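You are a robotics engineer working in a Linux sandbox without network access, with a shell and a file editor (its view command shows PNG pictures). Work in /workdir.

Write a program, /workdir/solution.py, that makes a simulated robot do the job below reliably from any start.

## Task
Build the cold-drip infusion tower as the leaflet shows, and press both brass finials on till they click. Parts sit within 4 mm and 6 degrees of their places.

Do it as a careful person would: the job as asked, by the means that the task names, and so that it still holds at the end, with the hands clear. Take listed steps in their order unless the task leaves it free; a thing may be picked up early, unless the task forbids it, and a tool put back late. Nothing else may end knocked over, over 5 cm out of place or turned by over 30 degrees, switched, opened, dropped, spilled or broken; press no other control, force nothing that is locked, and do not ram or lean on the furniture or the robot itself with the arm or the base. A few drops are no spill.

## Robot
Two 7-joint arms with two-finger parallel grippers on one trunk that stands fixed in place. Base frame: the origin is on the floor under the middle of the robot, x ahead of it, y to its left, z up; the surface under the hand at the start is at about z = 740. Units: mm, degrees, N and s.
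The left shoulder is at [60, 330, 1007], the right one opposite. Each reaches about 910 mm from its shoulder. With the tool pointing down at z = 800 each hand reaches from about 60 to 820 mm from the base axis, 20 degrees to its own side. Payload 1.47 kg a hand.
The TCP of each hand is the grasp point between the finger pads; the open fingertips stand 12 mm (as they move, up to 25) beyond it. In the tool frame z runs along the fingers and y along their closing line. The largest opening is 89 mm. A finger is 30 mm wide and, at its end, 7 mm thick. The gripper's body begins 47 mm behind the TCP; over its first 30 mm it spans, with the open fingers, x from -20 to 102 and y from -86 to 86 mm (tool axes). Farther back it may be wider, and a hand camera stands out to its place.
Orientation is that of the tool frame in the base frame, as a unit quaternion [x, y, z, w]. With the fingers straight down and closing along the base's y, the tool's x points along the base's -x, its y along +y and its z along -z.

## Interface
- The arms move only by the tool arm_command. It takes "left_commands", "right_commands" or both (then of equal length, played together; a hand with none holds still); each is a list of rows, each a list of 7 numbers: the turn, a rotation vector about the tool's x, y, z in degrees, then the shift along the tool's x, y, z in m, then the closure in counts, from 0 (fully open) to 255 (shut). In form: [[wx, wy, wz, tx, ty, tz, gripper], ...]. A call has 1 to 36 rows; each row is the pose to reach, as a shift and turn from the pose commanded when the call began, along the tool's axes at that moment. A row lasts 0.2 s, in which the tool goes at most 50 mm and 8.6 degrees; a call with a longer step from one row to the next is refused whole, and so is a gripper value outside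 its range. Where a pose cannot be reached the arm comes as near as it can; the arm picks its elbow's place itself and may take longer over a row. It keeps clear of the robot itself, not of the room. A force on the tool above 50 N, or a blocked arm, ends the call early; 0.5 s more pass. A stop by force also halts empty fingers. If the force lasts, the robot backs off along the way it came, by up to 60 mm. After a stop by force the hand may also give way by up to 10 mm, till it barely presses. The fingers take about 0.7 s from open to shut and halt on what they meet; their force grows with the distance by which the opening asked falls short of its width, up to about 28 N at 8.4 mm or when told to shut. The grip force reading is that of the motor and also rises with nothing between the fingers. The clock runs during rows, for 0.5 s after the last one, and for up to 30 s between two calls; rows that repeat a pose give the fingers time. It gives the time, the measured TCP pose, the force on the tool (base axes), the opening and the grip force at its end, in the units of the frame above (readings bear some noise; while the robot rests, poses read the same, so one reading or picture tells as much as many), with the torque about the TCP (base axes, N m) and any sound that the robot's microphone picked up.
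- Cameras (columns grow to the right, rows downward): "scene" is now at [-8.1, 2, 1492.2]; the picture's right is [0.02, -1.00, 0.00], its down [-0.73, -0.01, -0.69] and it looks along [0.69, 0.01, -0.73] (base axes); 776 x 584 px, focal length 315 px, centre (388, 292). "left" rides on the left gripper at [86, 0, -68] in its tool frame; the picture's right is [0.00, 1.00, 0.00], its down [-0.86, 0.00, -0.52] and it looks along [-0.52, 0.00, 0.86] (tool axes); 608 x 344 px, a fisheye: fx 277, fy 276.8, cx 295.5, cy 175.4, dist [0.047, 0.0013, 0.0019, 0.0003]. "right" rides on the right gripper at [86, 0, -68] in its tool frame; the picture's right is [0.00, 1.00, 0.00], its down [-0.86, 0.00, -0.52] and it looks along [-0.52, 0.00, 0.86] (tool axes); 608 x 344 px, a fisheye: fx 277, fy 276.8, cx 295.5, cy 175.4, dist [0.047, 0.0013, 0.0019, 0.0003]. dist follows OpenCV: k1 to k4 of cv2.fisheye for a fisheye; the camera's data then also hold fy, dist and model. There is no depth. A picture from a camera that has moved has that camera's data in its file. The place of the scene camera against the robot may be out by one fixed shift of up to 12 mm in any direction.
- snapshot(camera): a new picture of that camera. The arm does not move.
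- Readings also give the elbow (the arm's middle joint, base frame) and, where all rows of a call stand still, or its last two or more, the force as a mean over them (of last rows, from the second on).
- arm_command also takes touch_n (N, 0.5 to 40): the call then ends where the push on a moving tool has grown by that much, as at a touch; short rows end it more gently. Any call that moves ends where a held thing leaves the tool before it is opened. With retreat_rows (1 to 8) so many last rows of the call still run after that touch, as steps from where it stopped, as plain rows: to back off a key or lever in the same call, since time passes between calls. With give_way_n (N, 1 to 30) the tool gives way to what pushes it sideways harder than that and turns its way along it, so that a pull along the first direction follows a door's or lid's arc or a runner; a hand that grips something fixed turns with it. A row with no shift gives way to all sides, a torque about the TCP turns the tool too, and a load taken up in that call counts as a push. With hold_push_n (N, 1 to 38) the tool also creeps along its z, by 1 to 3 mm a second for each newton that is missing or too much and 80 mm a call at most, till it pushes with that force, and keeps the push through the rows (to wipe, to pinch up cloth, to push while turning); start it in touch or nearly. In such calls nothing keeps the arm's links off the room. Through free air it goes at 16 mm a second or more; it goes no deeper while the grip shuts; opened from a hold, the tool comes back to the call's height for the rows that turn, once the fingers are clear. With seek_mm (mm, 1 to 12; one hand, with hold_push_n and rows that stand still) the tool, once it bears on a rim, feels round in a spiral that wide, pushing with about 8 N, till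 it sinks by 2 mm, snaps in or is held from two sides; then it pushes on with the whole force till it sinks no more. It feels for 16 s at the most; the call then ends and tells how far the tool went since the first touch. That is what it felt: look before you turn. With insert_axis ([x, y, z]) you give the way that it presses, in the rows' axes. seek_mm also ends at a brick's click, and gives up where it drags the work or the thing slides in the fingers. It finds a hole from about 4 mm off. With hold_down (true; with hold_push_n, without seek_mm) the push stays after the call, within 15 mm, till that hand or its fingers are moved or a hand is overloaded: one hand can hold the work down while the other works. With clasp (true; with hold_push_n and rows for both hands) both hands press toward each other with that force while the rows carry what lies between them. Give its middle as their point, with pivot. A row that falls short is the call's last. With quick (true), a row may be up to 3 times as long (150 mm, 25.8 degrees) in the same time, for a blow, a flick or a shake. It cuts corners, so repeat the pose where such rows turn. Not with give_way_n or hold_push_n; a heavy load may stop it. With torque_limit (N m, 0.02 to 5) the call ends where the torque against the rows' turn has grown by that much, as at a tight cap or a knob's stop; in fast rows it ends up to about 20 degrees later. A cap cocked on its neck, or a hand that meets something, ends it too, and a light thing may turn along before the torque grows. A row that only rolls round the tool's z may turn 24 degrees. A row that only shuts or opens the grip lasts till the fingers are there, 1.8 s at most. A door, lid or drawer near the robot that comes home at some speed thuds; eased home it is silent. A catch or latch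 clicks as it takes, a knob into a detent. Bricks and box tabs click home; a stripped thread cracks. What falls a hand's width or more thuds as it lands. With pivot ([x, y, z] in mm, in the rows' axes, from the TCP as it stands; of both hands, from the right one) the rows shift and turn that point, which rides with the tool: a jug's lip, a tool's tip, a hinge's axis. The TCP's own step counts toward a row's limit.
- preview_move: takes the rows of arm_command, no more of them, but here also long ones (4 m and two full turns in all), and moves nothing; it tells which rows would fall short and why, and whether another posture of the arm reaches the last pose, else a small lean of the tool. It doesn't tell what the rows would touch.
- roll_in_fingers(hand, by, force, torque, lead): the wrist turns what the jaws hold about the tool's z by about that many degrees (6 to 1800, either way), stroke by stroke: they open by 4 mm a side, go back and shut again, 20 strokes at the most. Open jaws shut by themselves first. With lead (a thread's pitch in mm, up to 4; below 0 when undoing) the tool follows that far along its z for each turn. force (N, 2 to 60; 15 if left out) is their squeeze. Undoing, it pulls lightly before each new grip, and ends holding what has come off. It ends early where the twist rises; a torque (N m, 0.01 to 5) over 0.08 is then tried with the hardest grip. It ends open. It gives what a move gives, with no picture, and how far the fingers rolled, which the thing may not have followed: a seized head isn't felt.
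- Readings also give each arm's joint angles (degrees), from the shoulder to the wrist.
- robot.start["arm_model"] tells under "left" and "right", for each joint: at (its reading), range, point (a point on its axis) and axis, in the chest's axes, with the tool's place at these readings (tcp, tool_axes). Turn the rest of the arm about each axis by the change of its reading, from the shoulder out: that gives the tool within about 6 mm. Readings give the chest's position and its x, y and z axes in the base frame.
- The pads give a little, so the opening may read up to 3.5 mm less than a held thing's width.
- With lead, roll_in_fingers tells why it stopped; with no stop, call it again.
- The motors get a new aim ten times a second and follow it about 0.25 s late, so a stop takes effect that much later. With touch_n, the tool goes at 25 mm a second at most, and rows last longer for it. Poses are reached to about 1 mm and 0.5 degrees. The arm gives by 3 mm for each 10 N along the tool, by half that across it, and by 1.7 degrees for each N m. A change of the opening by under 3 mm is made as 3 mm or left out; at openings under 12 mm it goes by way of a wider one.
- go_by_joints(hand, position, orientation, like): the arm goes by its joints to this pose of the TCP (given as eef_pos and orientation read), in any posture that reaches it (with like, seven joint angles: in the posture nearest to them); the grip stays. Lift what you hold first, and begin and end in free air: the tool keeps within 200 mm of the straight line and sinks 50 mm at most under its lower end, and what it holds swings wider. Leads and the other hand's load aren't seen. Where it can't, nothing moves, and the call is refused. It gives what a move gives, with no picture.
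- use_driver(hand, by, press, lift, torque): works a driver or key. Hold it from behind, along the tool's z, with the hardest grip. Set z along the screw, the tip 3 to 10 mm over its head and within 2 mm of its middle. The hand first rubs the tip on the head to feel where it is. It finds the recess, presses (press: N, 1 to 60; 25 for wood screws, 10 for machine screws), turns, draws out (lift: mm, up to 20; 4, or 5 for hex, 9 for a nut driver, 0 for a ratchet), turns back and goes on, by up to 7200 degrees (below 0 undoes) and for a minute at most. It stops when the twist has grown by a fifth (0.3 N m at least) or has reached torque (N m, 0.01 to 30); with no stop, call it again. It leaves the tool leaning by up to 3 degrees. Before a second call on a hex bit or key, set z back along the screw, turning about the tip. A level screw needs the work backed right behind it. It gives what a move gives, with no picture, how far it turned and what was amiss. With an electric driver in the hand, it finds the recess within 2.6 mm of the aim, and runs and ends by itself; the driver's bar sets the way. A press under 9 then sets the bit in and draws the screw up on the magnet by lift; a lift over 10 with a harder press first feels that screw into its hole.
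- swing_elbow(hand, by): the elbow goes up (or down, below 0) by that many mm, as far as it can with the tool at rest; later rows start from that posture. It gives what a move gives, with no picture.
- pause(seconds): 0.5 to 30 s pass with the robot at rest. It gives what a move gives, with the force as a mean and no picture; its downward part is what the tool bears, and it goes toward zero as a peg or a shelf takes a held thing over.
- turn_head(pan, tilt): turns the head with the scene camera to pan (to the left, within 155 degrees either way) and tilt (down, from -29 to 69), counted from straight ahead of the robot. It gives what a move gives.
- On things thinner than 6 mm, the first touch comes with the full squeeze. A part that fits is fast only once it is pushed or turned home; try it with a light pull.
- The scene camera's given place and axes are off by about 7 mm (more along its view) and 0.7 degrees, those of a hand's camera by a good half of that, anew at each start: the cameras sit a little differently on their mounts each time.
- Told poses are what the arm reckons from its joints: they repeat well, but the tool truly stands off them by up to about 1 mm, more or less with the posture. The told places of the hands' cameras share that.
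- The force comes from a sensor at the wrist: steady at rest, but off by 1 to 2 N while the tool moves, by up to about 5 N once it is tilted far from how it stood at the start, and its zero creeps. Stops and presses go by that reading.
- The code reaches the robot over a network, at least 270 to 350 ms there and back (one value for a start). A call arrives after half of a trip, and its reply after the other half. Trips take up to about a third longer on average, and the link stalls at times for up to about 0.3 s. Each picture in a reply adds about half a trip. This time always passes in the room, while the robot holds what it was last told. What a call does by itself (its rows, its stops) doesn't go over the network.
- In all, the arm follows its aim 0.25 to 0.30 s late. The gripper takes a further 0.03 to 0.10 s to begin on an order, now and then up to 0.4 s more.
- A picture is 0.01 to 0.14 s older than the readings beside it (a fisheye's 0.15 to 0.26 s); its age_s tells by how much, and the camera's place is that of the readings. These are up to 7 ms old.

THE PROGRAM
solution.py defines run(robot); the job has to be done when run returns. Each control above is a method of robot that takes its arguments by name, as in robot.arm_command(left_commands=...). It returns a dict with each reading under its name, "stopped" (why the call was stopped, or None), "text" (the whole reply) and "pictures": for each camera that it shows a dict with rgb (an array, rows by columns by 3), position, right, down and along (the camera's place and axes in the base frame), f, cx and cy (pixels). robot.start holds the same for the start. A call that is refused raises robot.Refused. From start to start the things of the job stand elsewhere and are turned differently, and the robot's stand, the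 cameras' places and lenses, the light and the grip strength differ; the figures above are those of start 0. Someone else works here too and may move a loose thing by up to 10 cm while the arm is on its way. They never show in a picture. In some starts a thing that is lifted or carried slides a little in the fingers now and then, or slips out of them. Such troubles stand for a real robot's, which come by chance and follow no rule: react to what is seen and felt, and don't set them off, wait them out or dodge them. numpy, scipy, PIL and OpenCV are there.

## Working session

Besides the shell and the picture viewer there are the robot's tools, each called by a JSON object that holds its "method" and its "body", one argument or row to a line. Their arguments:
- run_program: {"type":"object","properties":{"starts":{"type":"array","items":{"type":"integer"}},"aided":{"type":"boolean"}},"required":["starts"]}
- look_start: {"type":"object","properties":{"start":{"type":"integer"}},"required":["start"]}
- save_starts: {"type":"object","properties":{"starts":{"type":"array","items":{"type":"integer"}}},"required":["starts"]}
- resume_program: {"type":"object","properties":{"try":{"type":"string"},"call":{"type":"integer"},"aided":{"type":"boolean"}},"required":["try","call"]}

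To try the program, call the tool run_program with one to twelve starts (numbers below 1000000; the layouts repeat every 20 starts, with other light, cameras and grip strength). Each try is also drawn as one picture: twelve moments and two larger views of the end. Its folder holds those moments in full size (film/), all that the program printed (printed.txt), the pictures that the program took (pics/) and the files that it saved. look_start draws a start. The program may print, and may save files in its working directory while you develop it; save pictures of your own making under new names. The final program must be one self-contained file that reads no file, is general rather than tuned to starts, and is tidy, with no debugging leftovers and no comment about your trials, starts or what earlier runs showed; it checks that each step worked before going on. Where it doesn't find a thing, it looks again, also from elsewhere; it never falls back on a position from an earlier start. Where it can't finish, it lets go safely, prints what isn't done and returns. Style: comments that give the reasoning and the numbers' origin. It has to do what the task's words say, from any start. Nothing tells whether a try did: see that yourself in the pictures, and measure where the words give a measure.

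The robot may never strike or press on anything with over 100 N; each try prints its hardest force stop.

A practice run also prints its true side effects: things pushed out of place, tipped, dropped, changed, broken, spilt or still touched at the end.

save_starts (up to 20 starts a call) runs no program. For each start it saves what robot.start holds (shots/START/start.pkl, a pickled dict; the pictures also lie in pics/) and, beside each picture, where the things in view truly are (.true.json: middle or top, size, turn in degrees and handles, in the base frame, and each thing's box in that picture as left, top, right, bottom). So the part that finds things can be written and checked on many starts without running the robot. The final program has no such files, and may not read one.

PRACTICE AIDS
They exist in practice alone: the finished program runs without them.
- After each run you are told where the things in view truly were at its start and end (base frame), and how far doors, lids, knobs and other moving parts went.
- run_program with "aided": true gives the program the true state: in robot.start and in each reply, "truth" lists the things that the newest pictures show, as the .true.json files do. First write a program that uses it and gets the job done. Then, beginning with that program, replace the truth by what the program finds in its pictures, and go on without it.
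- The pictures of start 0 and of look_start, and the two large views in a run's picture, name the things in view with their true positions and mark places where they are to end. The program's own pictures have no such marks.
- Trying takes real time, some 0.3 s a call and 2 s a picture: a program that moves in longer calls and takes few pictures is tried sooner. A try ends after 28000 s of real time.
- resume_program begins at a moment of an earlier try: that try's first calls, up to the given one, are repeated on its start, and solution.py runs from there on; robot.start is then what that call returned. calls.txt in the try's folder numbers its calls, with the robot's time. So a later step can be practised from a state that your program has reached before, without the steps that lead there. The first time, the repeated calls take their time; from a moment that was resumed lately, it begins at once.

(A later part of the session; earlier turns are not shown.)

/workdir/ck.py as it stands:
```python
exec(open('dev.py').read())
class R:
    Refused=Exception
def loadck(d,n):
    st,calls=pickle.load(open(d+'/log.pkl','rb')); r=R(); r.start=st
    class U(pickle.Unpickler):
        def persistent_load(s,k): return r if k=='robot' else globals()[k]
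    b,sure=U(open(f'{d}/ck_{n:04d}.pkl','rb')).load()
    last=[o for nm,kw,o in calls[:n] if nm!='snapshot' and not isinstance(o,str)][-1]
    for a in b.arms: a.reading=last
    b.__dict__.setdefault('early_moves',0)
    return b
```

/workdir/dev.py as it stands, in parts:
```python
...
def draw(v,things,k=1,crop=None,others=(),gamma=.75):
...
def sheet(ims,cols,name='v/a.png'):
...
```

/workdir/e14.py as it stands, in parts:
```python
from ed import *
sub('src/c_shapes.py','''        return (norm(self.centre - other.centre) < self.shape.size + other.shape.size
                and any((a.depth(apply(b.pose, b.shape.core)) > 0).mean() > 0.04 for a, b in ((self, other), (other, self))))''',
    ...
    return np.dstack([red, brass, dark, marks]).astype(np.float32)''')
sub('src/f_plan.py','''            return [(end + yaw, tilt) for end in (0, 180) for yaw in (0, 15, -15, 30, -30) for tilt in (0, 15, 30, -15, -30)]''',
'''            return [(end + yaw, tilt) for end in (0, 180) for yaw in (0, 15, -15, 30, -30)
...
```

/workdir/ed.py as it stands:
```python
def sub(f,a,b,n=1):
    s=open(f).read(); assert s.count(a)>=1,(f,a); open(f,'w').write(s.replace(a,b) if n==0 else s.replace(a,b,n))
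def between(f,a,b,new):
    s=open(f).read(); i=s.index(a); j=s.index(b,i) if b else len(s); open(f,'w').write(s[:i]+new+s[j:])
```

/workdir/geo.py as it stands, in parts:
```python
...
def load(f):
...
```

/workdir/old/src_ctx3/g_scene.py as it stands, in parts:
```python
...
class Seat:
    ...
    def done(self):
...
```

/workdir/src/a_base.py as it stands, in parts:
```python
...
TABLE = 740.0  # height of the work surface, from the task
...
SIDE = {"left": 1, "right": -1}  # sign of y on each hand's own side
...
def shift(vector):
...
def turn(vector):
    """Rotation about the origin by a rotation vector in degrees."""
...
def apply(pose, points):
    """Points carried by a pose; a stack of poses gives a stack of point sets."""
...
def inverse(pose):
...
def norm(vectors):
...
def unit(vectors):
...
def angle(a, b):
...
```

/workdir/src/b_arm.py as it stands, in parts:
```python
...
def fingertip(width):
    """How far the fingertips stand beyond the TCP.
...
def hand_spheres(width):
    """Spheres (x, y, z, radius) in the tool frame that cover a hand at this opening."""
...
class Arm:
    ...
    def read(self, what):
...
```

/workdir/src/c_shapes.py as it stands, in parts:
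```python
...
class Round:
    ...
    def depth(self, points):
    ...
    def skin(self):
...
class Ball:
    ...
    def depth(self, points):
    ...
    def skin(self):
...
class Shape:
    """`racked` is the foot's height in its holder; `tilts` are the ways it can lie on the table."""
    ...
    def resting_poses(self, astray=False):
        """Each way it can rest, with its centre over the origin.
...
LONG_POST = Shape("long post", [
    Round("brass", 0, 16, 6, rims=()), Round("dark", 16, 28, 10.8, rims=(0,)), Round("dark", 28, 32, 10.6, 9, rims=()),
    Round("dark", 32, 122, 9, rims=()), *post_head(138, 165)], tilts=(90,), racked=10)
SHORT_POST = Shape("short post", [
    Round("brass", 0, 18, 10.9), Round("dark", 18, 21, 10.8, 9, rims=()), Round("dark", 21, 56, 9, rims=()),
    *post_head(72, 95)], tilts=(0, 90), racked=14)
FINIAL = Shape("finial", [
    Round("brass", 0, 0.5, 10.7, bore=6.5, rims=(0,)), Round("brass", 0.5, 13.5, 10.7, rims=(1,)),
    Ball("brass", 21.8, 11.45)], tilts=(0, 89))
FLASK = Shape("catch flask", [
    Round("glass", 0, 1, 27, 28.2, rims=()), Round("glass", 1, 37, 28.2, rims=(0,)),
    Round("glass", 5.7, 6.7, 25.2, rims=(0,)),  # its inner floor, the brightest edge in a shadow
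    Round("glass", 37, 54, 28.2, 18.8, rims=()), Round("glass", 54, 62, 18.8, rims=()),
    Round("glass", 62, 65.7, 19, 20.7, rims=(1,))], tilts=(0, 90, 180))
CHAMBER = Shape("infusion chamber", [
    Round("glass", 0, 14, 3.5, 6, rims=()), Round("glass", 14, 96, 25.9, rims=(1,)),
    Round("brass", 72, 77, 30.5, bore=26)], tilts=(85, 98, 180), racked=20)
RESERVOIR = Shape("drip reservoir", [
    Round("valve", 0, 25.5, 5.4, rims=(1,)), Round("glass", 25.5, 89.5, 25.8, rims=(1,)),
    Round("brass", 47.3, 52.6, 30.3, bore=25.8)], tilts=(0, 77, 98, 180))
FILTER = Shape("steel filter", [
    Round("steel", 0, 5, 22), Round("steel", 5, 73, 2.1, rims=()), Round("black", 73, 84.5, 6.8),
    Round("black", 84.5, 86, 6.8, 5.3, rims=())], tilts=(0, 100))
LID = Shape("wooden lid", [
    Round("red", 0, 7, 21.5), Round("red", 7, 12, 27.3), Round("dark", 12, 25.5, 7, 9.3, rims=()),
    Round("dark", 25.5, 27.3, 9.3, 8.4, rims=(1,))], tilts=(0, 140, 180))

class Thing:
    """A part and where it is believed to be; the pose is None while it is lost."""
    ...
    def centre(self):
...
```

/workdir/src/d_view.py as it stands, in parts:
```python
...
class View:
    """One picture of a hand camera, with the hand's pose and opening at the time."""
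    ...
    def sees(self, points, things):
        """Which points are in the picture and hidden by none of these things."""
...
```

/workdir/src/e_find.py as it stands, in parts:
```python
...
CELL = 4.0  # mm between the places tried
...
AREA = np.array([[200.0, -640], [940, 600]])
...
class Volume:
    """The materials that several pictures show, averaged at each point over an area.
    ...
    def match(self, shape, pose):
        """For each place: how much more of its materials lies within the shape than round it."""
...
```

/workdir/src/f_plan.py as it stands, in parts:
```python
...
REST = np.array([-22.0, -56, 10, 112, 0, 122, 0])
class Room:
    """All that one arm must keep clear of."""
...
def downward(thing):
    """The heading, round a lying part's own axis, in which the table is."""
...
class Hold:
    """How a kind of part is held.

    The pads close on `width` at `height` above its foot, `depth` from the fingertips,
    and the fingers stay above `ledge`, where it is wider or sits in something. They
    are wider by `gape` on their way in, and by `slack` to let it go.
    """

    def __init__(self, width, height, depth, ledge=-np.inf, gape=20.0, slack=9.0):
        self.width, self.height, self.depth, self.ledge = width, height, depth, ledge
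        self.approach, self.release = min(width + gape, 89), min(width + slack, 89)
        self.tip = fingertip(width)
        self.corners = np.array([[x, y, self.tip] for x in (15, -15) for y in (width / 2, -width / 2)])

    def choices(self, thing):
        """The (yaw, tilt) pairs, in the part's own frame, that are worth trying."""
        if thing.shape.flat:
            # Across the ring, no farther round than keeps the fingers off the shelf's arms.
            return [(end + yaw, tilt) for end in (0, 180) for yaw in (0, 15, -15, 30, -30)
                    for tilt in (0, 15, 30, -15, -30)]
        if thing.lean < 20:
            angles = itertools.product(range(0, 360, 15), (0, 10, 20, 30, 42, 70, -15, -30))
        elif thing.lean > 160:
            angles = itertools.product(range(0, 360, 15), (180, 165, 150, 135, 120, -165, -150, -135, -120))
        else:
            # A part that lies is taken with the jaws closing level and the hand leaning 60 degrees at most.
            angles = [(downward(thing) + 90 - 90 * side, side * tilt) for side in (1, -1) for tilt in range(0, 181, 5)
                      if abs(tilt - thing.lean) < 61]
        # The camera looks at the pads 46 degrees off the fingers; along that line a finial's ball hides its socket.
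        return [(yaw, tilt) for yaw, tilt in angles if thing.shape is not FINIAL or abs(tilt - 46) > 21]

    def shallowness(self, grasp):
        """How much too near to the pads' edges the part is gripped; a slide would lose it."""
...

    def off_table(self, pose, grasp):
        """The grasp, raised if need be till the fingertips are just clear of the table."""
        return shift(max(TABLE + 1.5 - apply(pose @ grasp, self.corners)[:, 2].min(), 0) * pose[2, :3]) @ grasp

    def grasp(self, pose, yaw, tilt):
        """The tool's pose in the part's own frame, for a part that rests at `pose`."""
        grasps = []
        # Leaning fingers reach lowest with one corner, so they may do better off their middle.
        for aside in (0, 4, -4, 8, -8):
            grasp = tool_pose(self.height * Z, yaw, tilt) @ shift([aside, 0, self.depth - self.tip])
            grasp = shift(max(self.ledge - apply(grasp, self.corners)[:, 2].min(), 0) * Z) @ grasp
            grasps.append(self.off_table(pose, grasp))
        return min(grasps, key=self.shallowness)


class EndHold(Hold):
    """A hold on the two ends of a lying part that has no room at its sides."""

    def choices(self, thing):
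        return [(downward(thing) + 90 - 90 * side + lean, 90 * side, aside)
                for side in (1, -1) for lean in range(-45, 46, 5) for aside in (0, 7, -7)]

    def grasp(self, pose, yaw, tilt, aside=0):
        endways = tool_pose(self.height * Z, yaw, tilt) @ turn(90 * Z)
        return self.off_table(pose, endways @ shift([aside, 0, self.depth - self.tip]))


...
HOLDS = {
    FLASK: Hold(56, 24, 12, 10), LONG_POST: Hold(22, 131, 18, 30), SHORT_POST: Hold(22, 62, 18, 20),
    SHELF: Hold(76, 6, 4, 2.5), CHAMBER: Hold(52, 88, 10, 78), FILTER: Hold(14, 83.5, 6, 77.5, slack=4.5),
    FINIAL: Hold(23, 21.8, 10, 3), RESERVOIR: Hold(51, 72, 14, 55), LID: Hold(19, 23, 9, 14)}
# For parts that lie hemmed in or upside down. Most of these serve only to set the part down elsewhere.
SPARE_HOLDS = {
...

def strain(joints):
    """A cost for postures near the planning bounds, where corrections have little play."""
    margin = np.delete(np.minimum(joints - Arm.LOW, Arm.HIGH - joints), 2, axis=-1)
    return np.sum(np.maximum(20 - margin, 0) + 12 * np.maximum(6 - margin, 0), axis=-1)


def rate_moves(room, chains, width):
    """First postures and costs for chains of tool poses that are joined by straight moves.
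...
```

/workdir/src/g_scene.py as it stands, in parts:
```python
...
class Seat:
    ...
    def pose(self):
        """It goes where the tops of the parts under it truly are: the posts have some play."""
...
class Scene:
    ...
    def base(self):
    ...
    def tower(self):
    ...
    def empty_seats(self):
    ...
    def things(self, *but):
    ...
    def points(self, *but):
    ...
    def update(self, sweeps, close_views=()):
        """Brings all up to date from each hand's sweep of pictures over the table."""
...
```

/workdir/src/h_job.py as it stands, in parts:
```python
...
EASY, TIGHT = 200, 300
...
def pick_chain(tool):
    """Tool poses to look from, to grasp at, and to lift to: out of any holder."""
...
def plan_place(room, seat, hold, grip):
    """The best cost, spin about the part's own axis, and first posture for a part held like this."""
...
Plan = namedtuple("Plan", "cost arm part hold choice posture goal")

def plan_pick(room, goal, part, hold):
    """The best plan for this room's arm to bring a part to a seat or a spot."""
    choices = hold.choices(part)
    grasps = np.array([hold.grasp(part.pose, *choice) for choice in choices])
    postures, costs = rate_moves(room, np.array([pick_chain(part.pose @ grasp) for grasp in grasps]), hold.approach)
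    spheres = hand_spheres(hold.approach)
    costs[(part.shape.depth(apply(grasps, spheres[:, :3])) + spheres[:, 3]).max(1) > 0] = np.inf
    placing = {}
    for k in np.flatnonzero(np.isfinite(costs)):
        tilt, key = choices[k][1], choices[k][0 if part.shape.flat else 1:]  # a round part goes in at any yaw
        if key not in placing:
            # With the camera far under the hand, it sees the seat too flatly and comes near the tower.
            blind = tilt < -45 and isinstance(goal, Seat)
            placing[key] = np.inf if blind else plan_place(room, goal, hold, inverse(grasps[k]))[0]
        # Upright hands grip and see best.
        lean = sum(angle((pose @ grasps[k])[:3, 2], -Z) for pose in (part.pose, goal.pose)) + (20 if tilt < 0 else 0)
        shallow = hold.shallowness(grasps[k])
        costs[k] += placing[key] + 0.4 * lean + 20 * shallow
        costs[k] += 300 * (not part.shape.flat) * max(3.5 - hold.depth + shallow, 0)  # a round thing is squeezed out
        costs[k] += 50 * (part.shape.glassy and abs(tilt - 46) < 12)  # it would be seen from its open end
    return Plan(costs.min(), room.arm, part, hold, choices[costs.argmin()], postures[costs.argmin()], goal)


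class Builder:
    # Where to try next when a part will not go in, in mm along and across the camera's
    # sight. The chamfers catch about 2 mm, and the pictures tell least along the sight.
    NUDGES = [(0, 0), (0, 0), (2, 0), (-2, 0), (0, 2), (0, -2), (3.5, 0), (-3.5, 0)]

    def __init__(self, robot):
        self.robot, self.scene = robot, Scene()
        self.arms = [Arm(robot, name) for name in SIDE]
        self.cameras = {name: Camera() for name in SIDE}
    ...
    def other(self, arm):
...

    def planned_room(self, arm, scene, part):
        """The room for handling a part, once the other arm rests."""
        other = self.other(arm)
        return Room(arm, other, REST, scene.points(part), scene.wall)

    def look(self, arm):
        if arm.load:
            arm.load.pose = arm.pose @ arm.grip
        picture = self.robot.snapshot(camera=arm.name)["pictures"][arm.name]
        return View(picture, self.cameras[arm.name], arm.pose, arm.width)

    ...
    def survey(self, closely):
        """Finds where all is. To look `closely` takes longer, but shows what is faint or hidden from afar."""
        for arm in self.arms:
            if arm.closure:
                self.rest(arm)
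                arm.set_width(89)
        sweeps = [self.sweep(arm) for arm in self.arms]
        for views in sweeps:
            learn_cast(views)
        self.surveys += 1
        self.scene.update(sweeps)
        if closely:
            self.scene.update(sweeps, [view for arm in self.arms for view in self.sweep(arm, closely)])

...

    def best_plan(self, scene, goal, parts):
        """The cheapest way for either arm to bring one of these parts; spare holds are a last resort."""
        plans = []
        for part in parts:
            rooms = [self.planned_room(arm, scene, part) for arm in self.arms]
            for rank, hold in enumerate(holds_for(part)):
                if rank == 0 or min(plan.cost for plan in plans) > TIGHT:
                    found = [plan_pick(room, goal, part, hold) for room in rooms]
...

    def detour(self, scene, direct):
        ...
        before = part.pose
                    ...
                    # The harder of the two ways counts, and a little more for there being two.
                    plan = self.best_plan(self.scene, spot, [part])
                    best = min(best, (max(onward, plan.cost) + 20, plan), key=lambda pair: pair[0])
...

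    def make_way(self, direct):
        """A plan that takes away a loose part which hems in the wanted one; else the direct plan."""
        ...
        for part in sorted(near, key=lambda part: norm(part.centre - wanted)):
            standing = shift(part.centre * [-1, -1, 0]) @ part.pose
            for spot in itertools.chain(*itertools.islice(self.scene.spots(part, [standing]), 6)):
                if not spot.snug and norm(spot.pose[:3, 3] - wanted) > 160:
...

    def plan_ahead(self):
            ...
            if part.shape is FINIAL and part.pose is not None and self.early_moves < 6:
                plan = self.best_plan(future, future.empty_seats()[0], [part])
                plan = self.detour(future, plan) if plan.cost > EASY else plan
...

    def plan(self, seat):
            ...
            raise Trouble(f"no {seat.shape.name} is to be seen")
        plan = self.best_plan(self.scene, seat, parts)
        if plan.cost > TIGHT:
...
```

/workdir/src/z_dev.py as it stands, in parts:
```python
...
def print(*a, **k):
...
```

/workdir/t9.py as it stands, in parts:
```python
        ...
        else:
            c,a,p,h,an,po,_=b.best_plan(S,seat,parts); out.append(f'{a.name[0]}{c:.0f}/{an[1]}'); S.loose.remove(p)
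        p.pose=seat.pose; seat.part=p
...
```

```bash
cd /workdir && cat > fin.py <<'EOF'
# states of a FINAL-build run, rebuilt from its pictures and a dev checkpoint of the same start
exec(open('ck.py').read())
def picview(d,n,cams,width=89):
    f=glob.glob(f'{d}/pics/{n:03d}_*.json')[0]; h=f.split('_')[-1][:-5]; p=json.load(open(f)); p['rgb']=cv2.imread(f[:-4]+'png')[...,::-1].copy()
    C=shift(p['position']); C[:3,:3]=np.column_stack([p['right'],p['down'],p['along']])
    M=shift([86.5,0,-68]); M[:3,:3]=np.column_stack([[0,1,0],[-.8558,0,-.5173],[-.5173,0,.8558]])
    v=View(p,cams[h],C@inverse(M),width); v.hand=h; v.n=n; return v
def snaps(d,a,b):
    return [int(l.split()[0]) for l in open(d+'/calls.txt') if 'snapshot' in l and a<=int(l.split()[0])<=b]
def topplot(b,p,k=2,size=480):
    P=b.scene.points(p); im=np.full((size,size,3),255,'u1'); c=p.centre
    for q in P[np.argsort(P[:,2])]:
        h=np.clip((q[2]-TABLE)/120,0,1)
        cv2.circle(im,(int(size/2-(q[1]-c[1])*k),int(size/2-(q[0]-c[0])*k)),2,(int(255*h),int(160*(1-h)),int(255*(1-h))),-1)
    for q in p.skin: cv2.circle(im,(int(size/2-(q[1]-c[1])*k),int(size/2-(q[0]-c[0])*k)),1,(0,0,0),-1)
    return im
def saveb(b,f):
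    class P(pickle.Pickler):
        def persistent_id(s,o):
            if isinstance(o,R): return 'robot'
            if isinstance(o,(Shape,type)):
                for k,v in globals().items():
                    if v is o and (isinstance(o,Shape) or o.__module__==Shape.__module__): return k
    P(open(f,'wb')).dump((b,False))
def loadb(f):
    r=R()
    class U(pickle.Unpickler):
        def persistent_load(s,k): return r if k=='robot' else globals()[k]
    return U(open(f,'rb')).load()[0]
EOF
cat > t82.py <<'EOF'
exec(open('fin.py').read())
s,ck,a,sh={'262':(262,295,271,RESERVOIR),'268':(268,258,277,LID)}[sys.argv[1]]
d=f'runs/034_start{s}'; b=loadck(f'runs/035_start{s}',ck); V=[picview(d,n,b.cameras) for n in snaps(d,a,a+60)[:14]]
print([(v.n,v.hand[0]) for v in V])
b.scene.update([[v for v in V if v.hand==h] for h in SIDE])
p=[q for q in b.scene.loose if q.shape is sh][0]; print(p.centre,p.lean,p.pose[:3,2],p.astray)
saveb(b,f'v/st{s}.pkl')
W=sorted([v for v in V if v.sees(p.skin[::20],b.scene.things(p)).mean()>.6],key=lambda v:norm(v.eye-p.centre))[:2]
sheet([topplot(b,p)]+[draw(v,[p],480,crop=70) for v in W],3,f'v/s{s}.png')
EOF
export OMP_NUM_THREADS=1 OPENBLAS_NUM_THREADS=1; python3 -u t82.py 262 > o1.txt 2>&1 & python3 -u t82.py 268 > o2.txt 2>&1; wait; grep -v "set " o1.txt o2.txt | cut -c1-200; python3 -c "
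import cv2,numpy as np
cv2.imwrite('/workdir/v/a.png',np.vstack([cv2.imread('/workdir/v/s262.png'),cv2.imread('/workdir/v/s268.png')]))"
```

```text
o1.txt:Traceback (most recent call last):
o1.txt:  File "/workdir/t82.py", line 3, in <module>
o1.txt:    d=f'runs/034_start{s}'; b=loadck(f'runs/035_start{s}',ck); V=[picview(d,n,b.cameras) for n in snaps(d,a,a+60)[:14]]
o1.txt:                                                                  ~~~~~~~^^^^^^^^^^^^^^^
o1.txt:  File "<string>", line 4, in picview
o1.txt:IndexError: list index out of range
o2.txt:Traceback (most recent call last):
o2.txt:  File "/workdir/t82.py", line 3, in <module>
o2.txt:    d=f'runs/034_start{s}'; b=loadck(f'runs/035_start{s}',ck); V=[picview(d,n,b.cameras) for n in snaps(d,a,a+60)[:14]]
o2.txt:                                                                  ~~~~~~~^^^^^^^^^^^^^^^
o2.txt:  File "<string>", line 4, in picview
o2.txt:IndexError: list index out of range[ WARN:0@0.007] global loadsave.cpp:275 findDecoder imread_('/workdir/v/s262.png'): can't open/read file: check file path/integrity
[ WARN:0@0.007] global loadsave.cpp:275 findDecoder imread_('/workdir/v/s268.png'): can't open/read file: check file path/integrity
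Traceback (most recent call last):
  File "<string>", line 3, in <module>
    cv2.imwrite('/workdir/v/a.png',np.vstack([cv2.imread('/workdir/v/s262.png'),cv2.imread('/workdir/v/s268.png')]))
    ~~~~~~~~~~~^^^^^^^^^^^^^^^^^^^^^^^^^^^^^^^^^^^^^^^^^^^^^^^^^^^^^^^^^^^^^^^^^^^^^^^^^^^^^^^^^^^^^^^^^^^^^^^^^^^^^
cv2.error: OpenCV(4.12.0) :-1: error: (-5:Bad argument) in function 'imwrite'
> Overload resolution failed:
>  - img data type = object is not supported
>  - Expected Ptr<cv::UMat> for argument 'img'
```

```bash
cd /workdir && ls runs/034_start268/pics/*.png | xargs -n1 basename | sed -n '1,20p;118,140p' | tr '\n' ' '; echo; grep snapshot runs/034_start268/calls.txt | awk '{print $1}' | sed -n '1,20p;115,137p' | tr '\n' ' '; grep -c snapshot runs/034_start268/calls.txt; ls runs/034_start268/pics/*.png | wc -l
```

```text
000_left.png 000_right.png 000_scene.png 004_left.png 006_left.png 009_left.png 011_left.png 014_left.png 016_left.png 018_left.png 023_right.png 025_right.png 027_right.png 030_right.png 033_right.png 035_right.png 037_right.png 041_right.png 044_right.png 047_right.png 217_right.png 220_right.png 224_right.png 229_right.png 233_left.png 249_right.png 251_right.png 254_right.png 257_right.png 263_right.png 267_right.png 283_left.png 285_left.png 289_left.png 293_left.png 298_left.png 303_right.png 305_right.png 309_right.png 316_left.png 318_left.png 320_left.png 322_left.png 
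3 5 7 9 11 13 15 18 20 22 24 26 28 30 33 35 38 40 45 49 356 358 363 366 368 370 372 374 376 379 382 385 387 389 391 393 395 397 400 402 404 406 408 414
417
```

```bash
cd /workdir && python3 - <<'EOF'
from ed import *
sub('fin.py',"""f=glob.glob(f'{d}/pics/{n:03d}_*.json')[0];""","""f=sorted(glob.glob(f'{d}/pics/*.json'),key=lambda f:int(f.split('/')[-1].split('_')[0]))[3:][snaps(d,0,99999).index(n)];""")
EOF
export OMP_NUM_THREADS=1 OPENBLAS_NUM_THREADS=1; python3 -u t82.py 262 > o1.txt 2>&1 & python3 -u t82.py 268 > o2.txt 2>&1; wait; grep -v "set " o1.txt o2.txt | cut -c1-200; python3 -c "
import cv2,numpy as np
cv2.imwrite('/workdir/v/a.png',np.vstack([cv2.imread('/workdir/v/s262.png'),cv2.imread('/workdir/v/s268.png')]))"
```

```text
o1.txt:[(271, 'l'), (273, 'l'), (275, 'l'), (277, 'l'), (279, 'l'), (281, 'l'), (283, 'l'), (286, 'r'), (288, 'r'), (290, 'r'), (292, 'r'), (294, 'r'), (296, 'r'), (298, 'r')]
o1.txt:  base [np.float64(0.5293364183330491), np.float64(0.5156691280381973)] 
o1.txt:   base 0.72 
o1.txt:  survey wooden lid 1.9 [1.9, 0.78, 0.45] 16 
o1.txt:  survey drip reservoir 0.87 [0.87, 0.37, 0.37] 118 
o1.txt:[ 705.17 -250.22  771.44] 97.71358232411423 [-0.12  0.98 -0.13] False
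o2.txt:[(277, 'l'), (279, 'l'), (281, 'l'), (283, 'l'), (285, 'l'), (287, 'l'), (289, 'l'), (292, 'r'), (294, 'r'), (296, 'r'), (298, 'r'), (300, 'r'), (302, 'r'), (304, 'r')]
o2.txt:  base [np.float64(0.5392934916863752), np.float64(0.47114424228815)] 
o2.txt:   base 0.69 
o2.txt:  survey wooden lid 0.5 [0.5, 0.5, 0.48] 104 
o2.txt:[ 413.26 -550.41  753.65] 0.06670246672666175 [-0.  0.  1.] False
```

View /workdir/v/a.png

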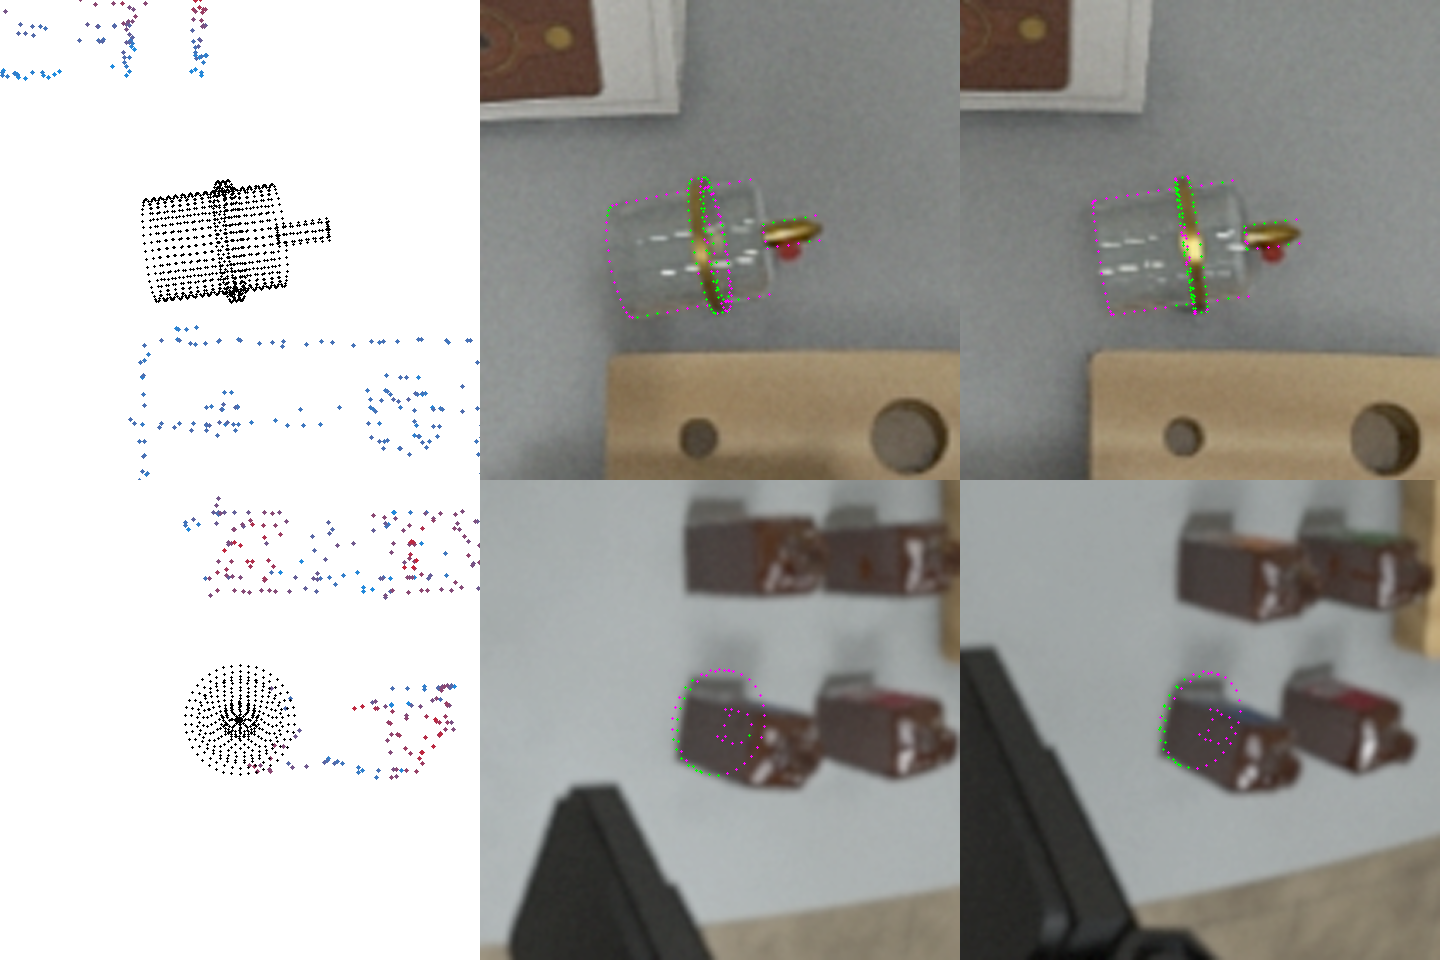

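```bash
cd /workdir && cat > t83.py <<'EOF'
exec(open('fin.py').read())
d='runs/034_start268'; b=loadb('v/st268.pkl'); V=[picview(d,n,b.cameras) for n in snaps(d,277,340)[:14]]
p=Thing(LID,shift([611,127,740]))
W=[v for v in V if v.sees(p.skin[::20],[]).mean()>.5]
for v in W: print(v.n,round(norm(v.eye-p.centre)),v.sees(p.skin[::20],b.scene.tower()).mean().round(2))
sheet([draw(v,[p],240,crop=45,others=b.scene.tower()) for v in W],5)
vol=Volume(V)
for pose in LID.resting_poses()[::6]:
    sc=vol.match(LID,pose); c=((np.array([611,127])-AREA[0])/CELL).round().astype(int)
    print(round(angle(pose[:3,2],Z)),sc[c[0]-4:c[0]+5,c[1]-4:c[1]+5].max().round(2),sc.max().round(2))
EOF
python3 t83.py
```

```text
277 530 1.0
279 541 0.93
281 447 1.0
283 427 1.0
285 455 1.0
287 483 1.0
289 497 1.0
292 547 0.71
294 530 1.0
296 439 1.0
298 502 0.98
300 538 1.0
302 589 1.0
304 599 0.98
0 0.24 0.44
140 0.19 0.35
140 0.22 0.42
140 0.21 0.37
```

View /workdir/v/a.png

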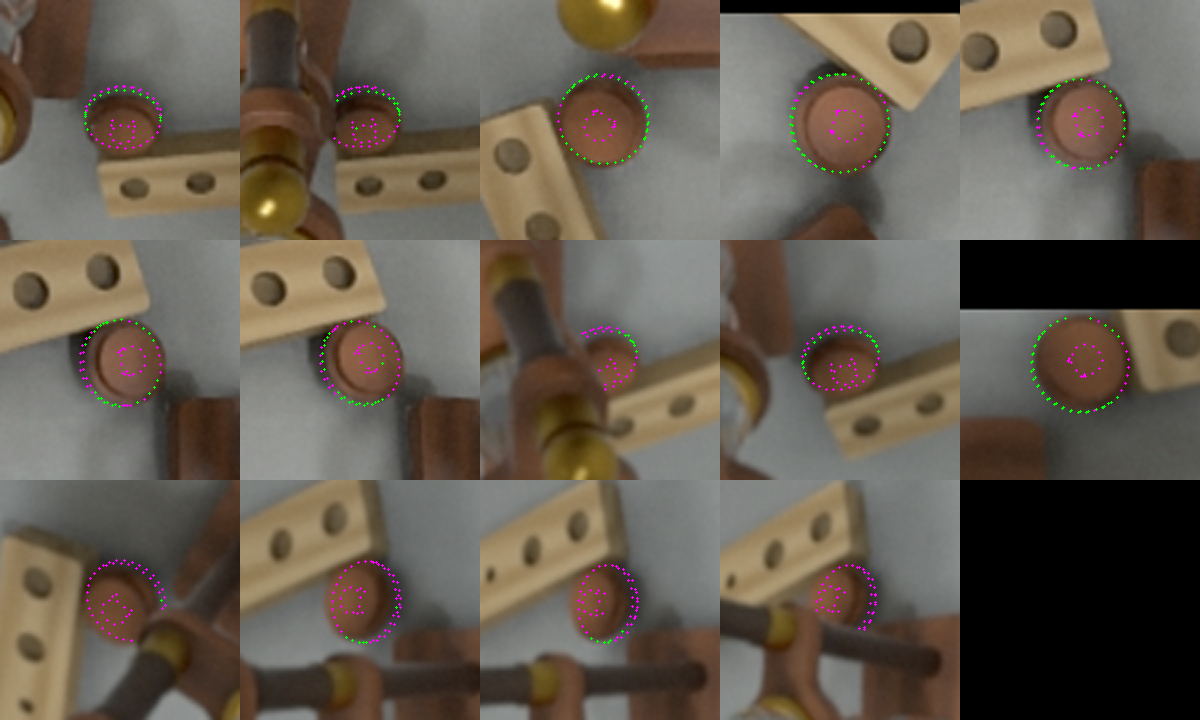

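```bash
cd /workdir && grep -l "lying" t7*.py | tr '\n' ' '; cat t75.py | head -40; cat t19.py | head -30; ls v/*.pkl
```

```text
t75.py t76.py t77.py # a part that has fallen over near where it stood (or near the tower): is there a plan?
exec(open('ck.py').read())
import re,collections,io,contextlib
rng=np.random.default_rng(int(sys.argv[1]))
seen=set(); RES=collections.defaultdict(list); BAD=[]
for d in sorted(glob.glob('runs/03[012]_start*')+glob.glob('runs/02[78]_start*'))[::-1]:
    lay=int(d.split('start')[1])%20
    if lay in seen or lay%2!=int(sys.argv[1]): continue
    seen.add(lay); done=set()
    ns=sorted(int(f[-8:-4]) for f in glob.glob(d+'/ck_*.pkl'))
    for name,hand,n in re.findall(r'PICK (.*?) (left|right) .*call (\d+)',open(d+'/dev.txt').read()):
        if int(n) not in ns or name in done or name in ('finial','ring shelf'): continue
        b=loadck(d,int(n)); seat=next(s for s in b.scene.seats if s.pending)
        parts=[p for p in b.scene.loose if p.shape.name==name and p.pose is not None]
        if not parts or seat.shape.name!=name: continue
        done.add(name); p=parts[0]; c=p.centre
        lying=[q for q in p.shape.resting_poses() if angle(q[:3,2],Z)>30 and (angle(q[:3,2],Z)<170 or p.shape is LID)]
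        for k in range(3):
            for _ in range(200):
                p.pose=shift((c+rng.uniform(20,90)*turn(rng.uniform(0,360)*Z)[:3,0])*[1,1,0])@lying[rng.integers(len(lying))]
                if cKDTree(b.scene.points(p)).query(p.skin)[0].min()>4 and p.skin[:,1].max()<b.scene.wall: break
            t=time.time(); c0=b.best_plan(b.scene,seat,[p]).cost
            RES[name].append(c0)
            if c0>400: print(lay,name,p.centre.round(),round(p.lean),'base',b.scene.base.centre.round(),round(c0,0),flush=True); BAD.append((d,int(n),name,p.pose))
for k,a in RES.items(): a=np.array(a); print(k,len(a),'none',np.isinf(a).mean().round(2),'>400',(a>400).mean().round(2))
pickle.dump(BAD,open(f'v/lying{sys.argv[1]}.pkl','wb'))
import sys
src=open('dev.py').read()
exec(src)
if 'under' in sys.argv: exec(open('src/h_job.py').read().replace('tilt < -45','tilt < -125'))
class Fake:
    def __init__(s,n): s.start=pickle.load(open(f'shots/{n}/start.pkl','rb'))
from tools_truth import things as TH
def setup(n):
    b=Builder(Fake(n)); S=b.scene; TT=truth(n); S.seats[0].part=[t for t in TT if t.shape is BASE][0]; S.loose=[t for t in TT if t.shape is not BASE]; S.wall=max(494,max(t.skin[:,1].max() for t in TT)+50)
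    C=[]
    for t in TH(n):
        if t['name']=='infusion tower leaflet':
            g=np.mgrid[-210:211:10,-140:141:10].reshape(2,-1).T; C.append(apply(shift(t['centre'])@turn(t['yaw']*Z),np.column_stack([g[:,0],g[:,1]*.42,g[:,1]*.95])))
    if C: S.clutter=np.vstack(C)
    return b,S
if __name__=='__main__':
  for n in [int(a) for a in sys.argv[1:] if a.isdigit()] or range(20):
    b,S=setup(n); t0=time.time(); out=[]
    for seat in S.seats[1:10]:
        parts=[p for p in S.loose if p.shape is seat.shape]
        p=parts[0] if parts else Thing(seat.shape)
        if parts: S.loose.remove(p)
        p.pose=seat.pose; seat.part=p
    for p in [p for p in S.loose if p.shape is FINIAL]:
        for seat in S.seats[10:12]:
            c,a,_,an,po,_=b.best_plan(S,seat,[p]); out.append(f'{a.name[0]}{c:4.0f}/{an[1]:4.0f}')
        out.append('|')
    print(n,round(time.time()-t0),' '.join(out),flush=True)
v/bad0.pkl
v/bad1.pkl
v/close.pkl
v/clut35.pkl
v/clut55.pkl
v/clut60.pkl
v/clut61.pkl
v/clut62.pkl
v/clut63.pkl
v/clut65.pkl
v/clut66.pkl
v/clut70.pkl
v/clut72.pkl
v/clut73.pkl
v/clut76.pkl
v/clut77.pkl
v/clut78.pkl
v/clut83.pkl
v/clut84.pkl
v/clut87.pkl
v/clut88.pkl
v/clut89.pkl
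v/clut90.pkl
v/clut91.pkl
v/clut94.pkl
v/clut95.pkl
v/clut96.pkl
v/clut97.pkl
v/clut99.pkl
v/finials.pkl
v/finviews.pkl
v/held.pkl
v/hover.pkl
v/lying0.pkl
v/lying1.pkl
v/slides0.pkl
v/slides1.pkl
v/st262.pkl
v/st268.pkl
v/surveys.pkl
v/t58_0.pkl
v/t58_1.pkl
v/truecal.pkl
```

```bash
cd /workdir && cat > e15.py <<'EOF'
from ed import *
f='src/f_plan.py'
sub(f,'''    are wider by `gape` on their way in, and by `slack` to let it go.
    """

    def __init__(self, width, height, depth, ledge=-np.inf, gape=20.0, slack=9.0):
        self.width, self.height, self.depth, self.ledge = width, height, depth, ledge
        self.approach, self.release = min(width + gape, 89), min(width + slack, 89)
        self.tip = fingertip(width)
        self.corners = np.array([[x, y, self.tip] for x in (15, -15) for y in (width / 2, -width / 2)])
''','''    are wider by `GAPE` on their way in, and by `slack` to let it go.
    """

    GAPE = 20.0
    ROLLS = (0,)  # how far from level the jaws may close on a part that lies

    def __init__(self, width, height, depth, ledge=-np.inf, slack=9.0):
        self.width, self.height, self.depth, self.ledge = width, height, depth, ledge
        self.approach, self.release = min(width + self.GAPE, 89), min(width + slack, 89)
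        self.tip = fingertip(width)
        self.corners = np.array([[x, side * (self.approach / 2 + 7), self.tip] for x in (15, -15) for side in (1, -1)])
''')
sub(f,'''(180, 165, 150, 135, 120, -165, -150, -135, -120))''','''(180, 160, 140, 120, 110, -160, -145))''')
sub(f,'''            # A part that lies is taken with the jaws closing level and the hand leaning 60 degrees at most.
            angles = [(downward(thing) + 90 - 90 * side, side * tilt) for side in (1, -1) for tilt in range(0, 181, 5)
                      if abs(tilt - thing.lean) < 61]
''','''            # A part that lies is taken with the hand leaning 60 degrees at most.
            angles = [(downward(thing) + 90 - 90 * side + roll, side * tilt) for side in (1, -1) for roll in self.ROLLS
                      for tilt in range(0, 181, 10 if roll else 5) if abs(tilt - thing.lean) < 61]
''')
between(f,'    def off_table(self','    def grasp(self, pose, yaw, tilt):','''    def off_table(self, pose, grasp):
        """The grasp, raised along the pads if need be till the fingertips are just clear of the table."""
        up = (pose @ grasp)[2, :3] * [1, 0, 1]
        return grasp @ shift(max(TABLE + 1.5 - apply(pose @ grasp, self.corners)[:, 2].min(), 0) * up / (up @ up))

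''')
sub(f,'''class EndHold(Hold):''','''class SpareHold(Hold):
    """A hold for a part that lies hemmed in or far off: barely open, and with one finger higher if need be."""

    GAPE = 10.0
    ROLLS = range(-45, 46, 15)


class EndHold(SpareHold):''')
between(f,'# For parts that lie hemmed in or upside down.','def strain(','''# Most of these serve only to set the part down elsewhere.
SPARE_HOLDS = {
    FLASK: [SpareHold(56, 24, 8, 10), SpareHold(39, 60, 8)],
    LONG_POST: [SpareHold(22, 131, 8), *(SpareHold(20, height, 8) for height in (85, 45, 15))],
    SHORT_POST: [SpareHold(22, 68, 8), SpareHold(20, 35, 8), SpareHold(22, 6, 8)],
    CHAMBER: [SpareHold(52, 88, 8, 78), SpareHold(52, 35, 8)],
    FILTER: [SpareHold(14, 80, 5), SpareHold(44, 2.5, 8)],
    FINIAL: [SpareHold(23, 21.8, 10, 3), EndHold(33, 16.6, 10)],
    RESERVOIR: [SpareHold(51, 76, 8, 55), SpareHold(61, 50, 8)],
    LID: [SpareHold(55, 9.5, 8)]}


def holds_for(thing):
    """The holds to try, in order. Once a part is upside down, the usual place to hold is on the table."""
    if thing.lean < 20 or thing.shape.flat:
        return [HOLDS[thing.shape]]
    return SPARE_HOLDS[thing.shape] if thing.lean > 125 else [HOLDS[thing.shape], *SPARE_HOLDS[thing.shape]]


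''')
f='src/h_job.py'
between(f,'def plan_pick(room','class Builder:','''class Grasps:
    """The ways in which the arms of these rooms can take a part as it rests; rated once, for any goal."""

    def __init__(self, rooms, part):
        self.rooms, self.part, self.rated = rooms, part, {}

    def rate(self, room, hold):
        """Cost, choice, grasp and first posture of each way that is open, the cheapest first."""
        part, choices = self.part, hold.choices(self.part)
        grasps = np.array([hold.grasp(part.pose, *choice) for choice in choices])
        postures, costs = rate_moves(room, np.array([pick_chain(part.pose @ grasp) for grasp in grasps]), hold.approach)
        spheres = hand_spheres(hold.approach)
        costs[(part.shape.depth(apply(grasps, spheres[:, :3])) + spheres[:, 3]).max(1) > 0] = np.inf
        for k in np.flatnonzero(np.isfinite(costs)):
            tilt, shallow = choices[k][1], hold.shallowness(grasps[k])
            # Upright hands grip and see best.
            costs[k] += 0.4 * angle((part.pose @ grasps[k])[:3, 2], -Z) + 8 * (tilt < 0) + 20 * shallow
            costs[k] += 300 * (not part.shape.flat) * max(3.5 - hold.depth + shallow, 0)  # a round thing is squeezed out
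            costs[k] += 50 * (part.shape.glassy and abs(tilt - 46) < 12)  # it would be seen from its open end
            costs[k] += 100 * isinstance(hold, SpareHold)
        return [(costs[k], choices[k], grasps[k], postures[k]) for k in np.argsort(costs) if np.isfinite(costs[k])]

    def plan(self, goal):
        """The best plan to bring the part to a seat or a spot. Spare holds are a last resort."""
        best = Plan(np.inf, None, self.part, None, None, None, goal)
        for hold in holds_for(self.part):
            for room in self.rooms:
                if (room, hold) not in self.rated:
                    self.rated[room, hold] = self.rate(room, hold)
                placing = {}
                for cost, choice, grasp, posture in self.rated[room, hold]:
                    # With the camera far under the hand, it sees the seat too flatly and comes near the tower.
                    if cost < best.cost and not (choice[1] < -45 and isinstance(goal, Seat)):
                        key = choice[0 if goal.shape.flat else 1:]  # a round part goes in at any yaw
                        if key not in placing:
                            placing[key] = plan_place(room, goal, hold, inverse(grasp))[0]
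                        cost += placing[key] + 0.4 * angle((goal.pose @ grasp)[:3, 2], -Z)
                        if cost < best.cost:
                            best = Plan(cost, room.arm, self.part, hold, choice, posture, goal)
            if best.cost < TIGHT:
                break
        return best


''')
between(f,'    def planned_room(self','    def look(self','''    def planned_rooms(self, scene, part):
        """Each arm's room for handling a part, once the other arm rests."""
        return [Room(arm, self.other(arm), REST, scene.points(part), scene.wall) for arm in self.arms]

''')
between(f,'    def best_plan(self','    def make_way(self','''    def grasps(self, scene, part):
        return Grasps(self.planned_rooms(scene, part), part)

    def detour(self, scene, direct):
        """A plan that sets the part down where its way in this scene is easier; else the direct one."""
        part, best = direct.part, (direct.cost, direct)
        grasps, rooms = self.grasps(self.scene, part), self.planned_rooms(scene, part)
        for spots in itertools.islice(self.scene.spots(part), 8):
            for spot in spots:
                plan = grasps.plan(spot)
                if plan.cost < best[0] - 20:
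                    onward = Grasps(rooms, Thing(part.shape, spot.pose)).plan(direct.goal).cost
                    # The harder of the two ways counts, and a little more for there being two.
                    best = min(best, (max(onward, plan.cost) + 20, plan), key=lambda pair: pair[0])
            if best[0] < EASY:
                break
        print("SPOT", direct.cost, best[0], best[1].goal.pose[:3, 2:].T)  # dev
        return best[1]

''')
sub(f,'''            standing = shift(part.centre * [-1, -1, 0]) @ part.pose
''','''            grasps, standing = self.grasps(self.scene, part), shift(part.centre * [-1, -1, 0]) @ part.pose
''')
sub(f,'''plan = self.best_plan(self.scene, spot, [part])''','''plan = grasps.plan(spot)''')
sub(f,'''plan = self.best_plan(future, future.empty_seats()[0], [part])''','''plan = self.grasps(future, part).plan(future.empty_seats()[0])''')
sub(f,'''plan = self.best_plan(self.scene, seat, parts)''','''plan = min((self.grasps(self.scene, part).plan(seat) for part in parts), key=lambda plan: plan.cost)''')
sub(f,'''        for arm in self.arms:
            postures, costs = rate_moves(self.planned_room(arm, self.scene, finial), chains, 60)
            k = np.argmin(costs + angles[:, 1])
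            plans.append((costs[k] + angles[k, 1], angles[k], postures[k], arm))''','''        for room in self.planned_rooms(self.scene, finial):
            postures, costs = rate_moves(room, chains, 60)
            k = np.argmin(costs + angles[:, 1])
            plans.append((costs[k] + angles[k, 1], angles[k], postures[k], room.arm))''')
sub('src/c_shapes.py','''tilts=(0, 140, 180))''','''tilts=(0, 75, 140, 180))''')
sub('src/c_shapes.py','''LID = Shape("wooden lid", [''','''# Set down at 75 degrees, the lid rocks onto its foot; that is how it is turned over.
LID = Shape("wooden lid", [''')
sub('t9.py','''c,a,p,h,an,po,_=b.best_plan(S,seat,parts)''','''c,a,p,h,an,po,_=min((b.grasps(S,q).plan(seat) for q in parts),key=lambda x:x.cost)''')
EOF
cp o1.txt /dev/null; python3 e15.py && cat > t84.py <<'EOF'
exec(open('fin.py').read())
def show(b,seat):
    t=time.time()
    try:
        pl=b.plan(seat); print(f'{pl.cost:.0f}',pl.arm.name,type(pl.hold).__name__,pl.hold.height,np.round(pl.choice),'seat' if pl.goal is seat else f'spot {pl.goal.pose[:3,3].round()} lean {angle(pl.goal.pose[:3,2],Z):.0f}',f'{time.time()-t:.0f}s')
    except Trouble as e: print('NONE',f'{time.time()-t:.0f}s')
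if sys.argv[1]=='a':
    b=loadb('v/st262.pkl'); show(b,b.scene.empty_seats()[0])
    b=loadb('v/st268.pkl'); p=b.scene.loose[0]; p.pose=shift([611,127,740+27.3])@turn(180*Y); b.scene.clutter=b.scene.clutter[p.depth(b.scene.clutter)<-6]; show(b,b.scene.empty_seats()[0])
else:
    for d,n in (('runs/033_start244',108),('runs/033_start249',193),('runs/033_start251',206),('runs/031_start218',226)):
        b=loadck(d,n); show(b,b.scene.empty_seats()[0])
EOF
export OMP_NUM_THREADS=1 OPENBLAS_NUM_THREADS=1; python3 -u t84.py a > o1.txt 2>&1 & python3 -u t84.py b > o2.txt 2>&1; wait; cat o1.txt o2.txt
```

```text
SPOT 522.6775420397756 293.7971004060573 [[   0.17    0.98   -0.14]
 [ 672.3  -143.64  778.  ]]
274 right SpareHold 50 [  0. 145.] spot [ 672. -144.  778.] lean 98 376s
SPOT inf 318.7976603120085 [[   0.49    0.41   -0.77]
 [ 533.28 -125.64  766.74]]
299 left SpareHold 9.5 [330 180] spot [ 533. -126.  767.] lean 140 21s
SPOT inf 1888.2490780148355 [[  0.87  -0.5    0.  ]
 [368.55  21.25 750.9 ]]
1868 left SpareHold 45 [-30.  90.] spot [369.  21. 751.] lean 90 17s
SPOT inf 1001.6397491929116 [[  0.94  -0.34   0.  ]
 [435.36 296.25 750.9 ]]
982 left SpareHold 6 [15. 80.] spot [435. 296. 751.] lean 90 17s
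SPOT 904.5590034129482 256.18411700253785 [[  0.77   0.64   0.  ]
 [663.61   9.47 750.9 ]]
230 left SpareHold 6 [ -0. 105.] spot [664.   9. 751.] lean 90 79s
SPOT 473.56631778549354 434.70116212939297 [[  0.94  -0.34   0.02]
 [544.49 185.65 751.07]]
415 left SpareHold 21.8 [-15.  90.] spot [544. 186. 751.] lean 89 11s
```

```bash
cd /workdir && python3 - <<'EOF'
from ed import *
f='src/h_job.py'
sub(f,'''    def __init__(self, rooms, part):
        self.rooms, self.part, self.rated = rooms, part, {}
''','''    def __init__(self, rooms, part, holds=None):
        self.rooms, self.part, self.holds, self.rated = rooms, part, holds_for(part)[:holds], {}
''')
sub(f,'for hold in holds_for(self.part):','for hold in self.holds:')
sub(f,'Grasps(rooms, Thing(part.shape, spot.pose)).plan','Grasps(rooms, Thing(part.shape, spot.pose), holds=1).plan')
EOF
cat > t85.py <<'EOF'
# cases: a part has fallen near where it stood or near the tower, and rolled on till it met something
exec(open('fin.py').read())
import re
rng=np.random.default_rng(5); seen=set(); CASES=[]
for d in sorted(glob.glob('runs/03[012]_start*')+glob.glob('runs/02[78]_start*'))[::-1]:
    lay=int(d.split('start')[1])%20
    if lay in seen: continue
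    seen.add(lay); done=set()
    ns=sorted(int(f[-8:-4]) for f in glob.glob(d+'/ck_*.pkl'))
    for name,hand,n in re.findall(r'PICK (.*?) (left|right) .*call (\d+)',open(d+'/dev.txt').read()):
        if int(n) not in ns or name in done or name in ('ring shelf',): continue
        b=loadck(d,int(n)); seat=next(s for s in b.scene.seats if s.pending)
        parts=[p for p in b.scene.loose if p.shape.name==name and p.pose is not None]
        if not parts or seat.shape.name!=name: continue
        done.add(name); p=parts[0]; c0=p.centre; tree=cKDTree(b.scene.points(p))
        lying=[q for q in p.shape.resting_poses() if angle(q[:3,2],Z)>30 and (angle(q[:3,2],Z)<170 and p.shape is not LID or p.shape is LID and angle(q[:3,2],Z)>100)]
        ok=lambda: tree.query(p.skin)[0].min()>3 and p.skin[:,1].max()<b.scene.wall
        for _ in range(500):
            c=c0+(b.scene.base.centre-c0)*rng.choice([0,0,0.5,1])
            q=lying[rng.integers(len(lying))] if p.shape is not LID or rng.random()<.6 else LID.resting_poses()[-1]
            p.pose=shift((c+rng.uniform(20,110)*turn(rng.uniform(0,360)*Z)[:3,0])*[1,1,0])@q
            if ok() and b.scene.base.depth(p.skin*[1,1,0]+750*Z).max()<-3: break
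        way=unit(np.cross(p.pose[:3,2],Z)+1e-6*X)*rng.choice([-1,1])
        for _ in range(int(rng.uniform(0,50))):
            old=p.pose; p.pose=shift(2*way)@p.pose
            if not ok(): p.pose=old; break
        CASES.append((d,int(n),name,p.pose))
pickle.dump(CASES,open('v/fallen.pkl','wb')); print(len(CASES))
EOF
cat > t86.py <<'EOF'
exec(open('fin.py').read())
import io,contextlib
C=pickle.load(open('v/fallen.pkl','rb'))
def case(i):
    d,n,name,pose=C[i]; b=loadck(d,n); seat=next(s for s in b.scene.seats if s.pending)
    p=[p for p in b.scene.loose if p.shape.name==name and p.pose is not None][0]; p.pose=pose
    # its twin is left out, so that this one has to be taken
    b.scene.loose=[q for q in b.scene.loose if q is p or q.shape is not p.shape]
    return b,seat,p
if __name__=='__main__':
  idx=[int(a) for a in sys.argv[2:]] or range(len(C))
  for i in idx[int(sys.argv[1])::2]:
    b,seat,p=case(i); t=time.time(); G=b.grasps(b.scene,p); pl=G.plan(seat)
    pk=min([r[0][0] for r in G.rated.values() if r]+[np.inf]); gap=cKDTree(b.scene.points(p)).query(p.skin)[0].min()
    print(i,p.shape.name,p.centre.round(),round(p.lean),f'gap {gap:.0f} pick {pk:.0f} direct {pl.cost:.0f}',pl.hold and (type(pl.hold).__name__[0],pl.hold.height),f'{time.time()-t:.0f}s',flush=True)
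EOF
export OMP_NUM_THREADS=1 OPENBLAS_NUM_THREADS=1; python3 -u t85.py && (python3 -u t86.py 0 > o1.txt 2>&1 & python3 -u t86.py 1 > o2.txt 2>&1; wait); cat > t87.py <<'EOF'
import re,collections,numpy as np
R=collections.defaultdict(list)
for l in open('o1.txt').readlines()+open('o2.txt').readlines():
    m=re.match(r'(\d+) (.*?) \[.*pick (\S+) direct (\S+) .* (\d+)s',l)
    if m: R[m[2]].append((float(m[3]),float(m[4]),float(m[5]),int(m[1])))
    else: print(l[:150])
for k,a in R.items():
    a=np.array(a); print(f'{k:18}',len(a),'direct<300',(a[:,1]<300).sum(),'pick<300',(a[:,0]<300).sum(),'pick<500',(a[:,0]<500).sum(),'pick inf',np.isinf(a[:,0]).sum(),'t',a[:,2].max(),'bad',a[a[:,0]>=400,3].astype(int))
EOF
python3 t87.py
```

```text
140
long post          20 direct<300 12 pick<300 17 pick<500 17 pick inf 0 t 5.0 bad [56 84 98]
steel filter       20 direct<300 0 pick<300 20 pick<500 20 pick inf 0 t 9.0 bad []
finial             20 direct<300 16 pick<300 17 pick<500 18 pick inf 1 t 1.0 bad [75 81 95]
wooden lid         19 direct<300 2 pick<300 18 pick<500 19 pick inf 0 t 2.0 bad []
infusion chamber   20 direct<300 10 pick<300 19 pick<500 19 pick inf 1 t 3.0 bad [134]
short post         20 direct<300 10 pick<300 14 pick<500 14 pick inf 1 t 3.0 bad [38 52 66 17 31 87]
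drip reservoir     20 direct<300 18 pick<300 19 pick<500 20 pick inf 0 t 2.0 bad []
catch flask        1 direct<300 1 pick<300 1 pick<500 1 pick inf 0 t 1.0 bad []
```

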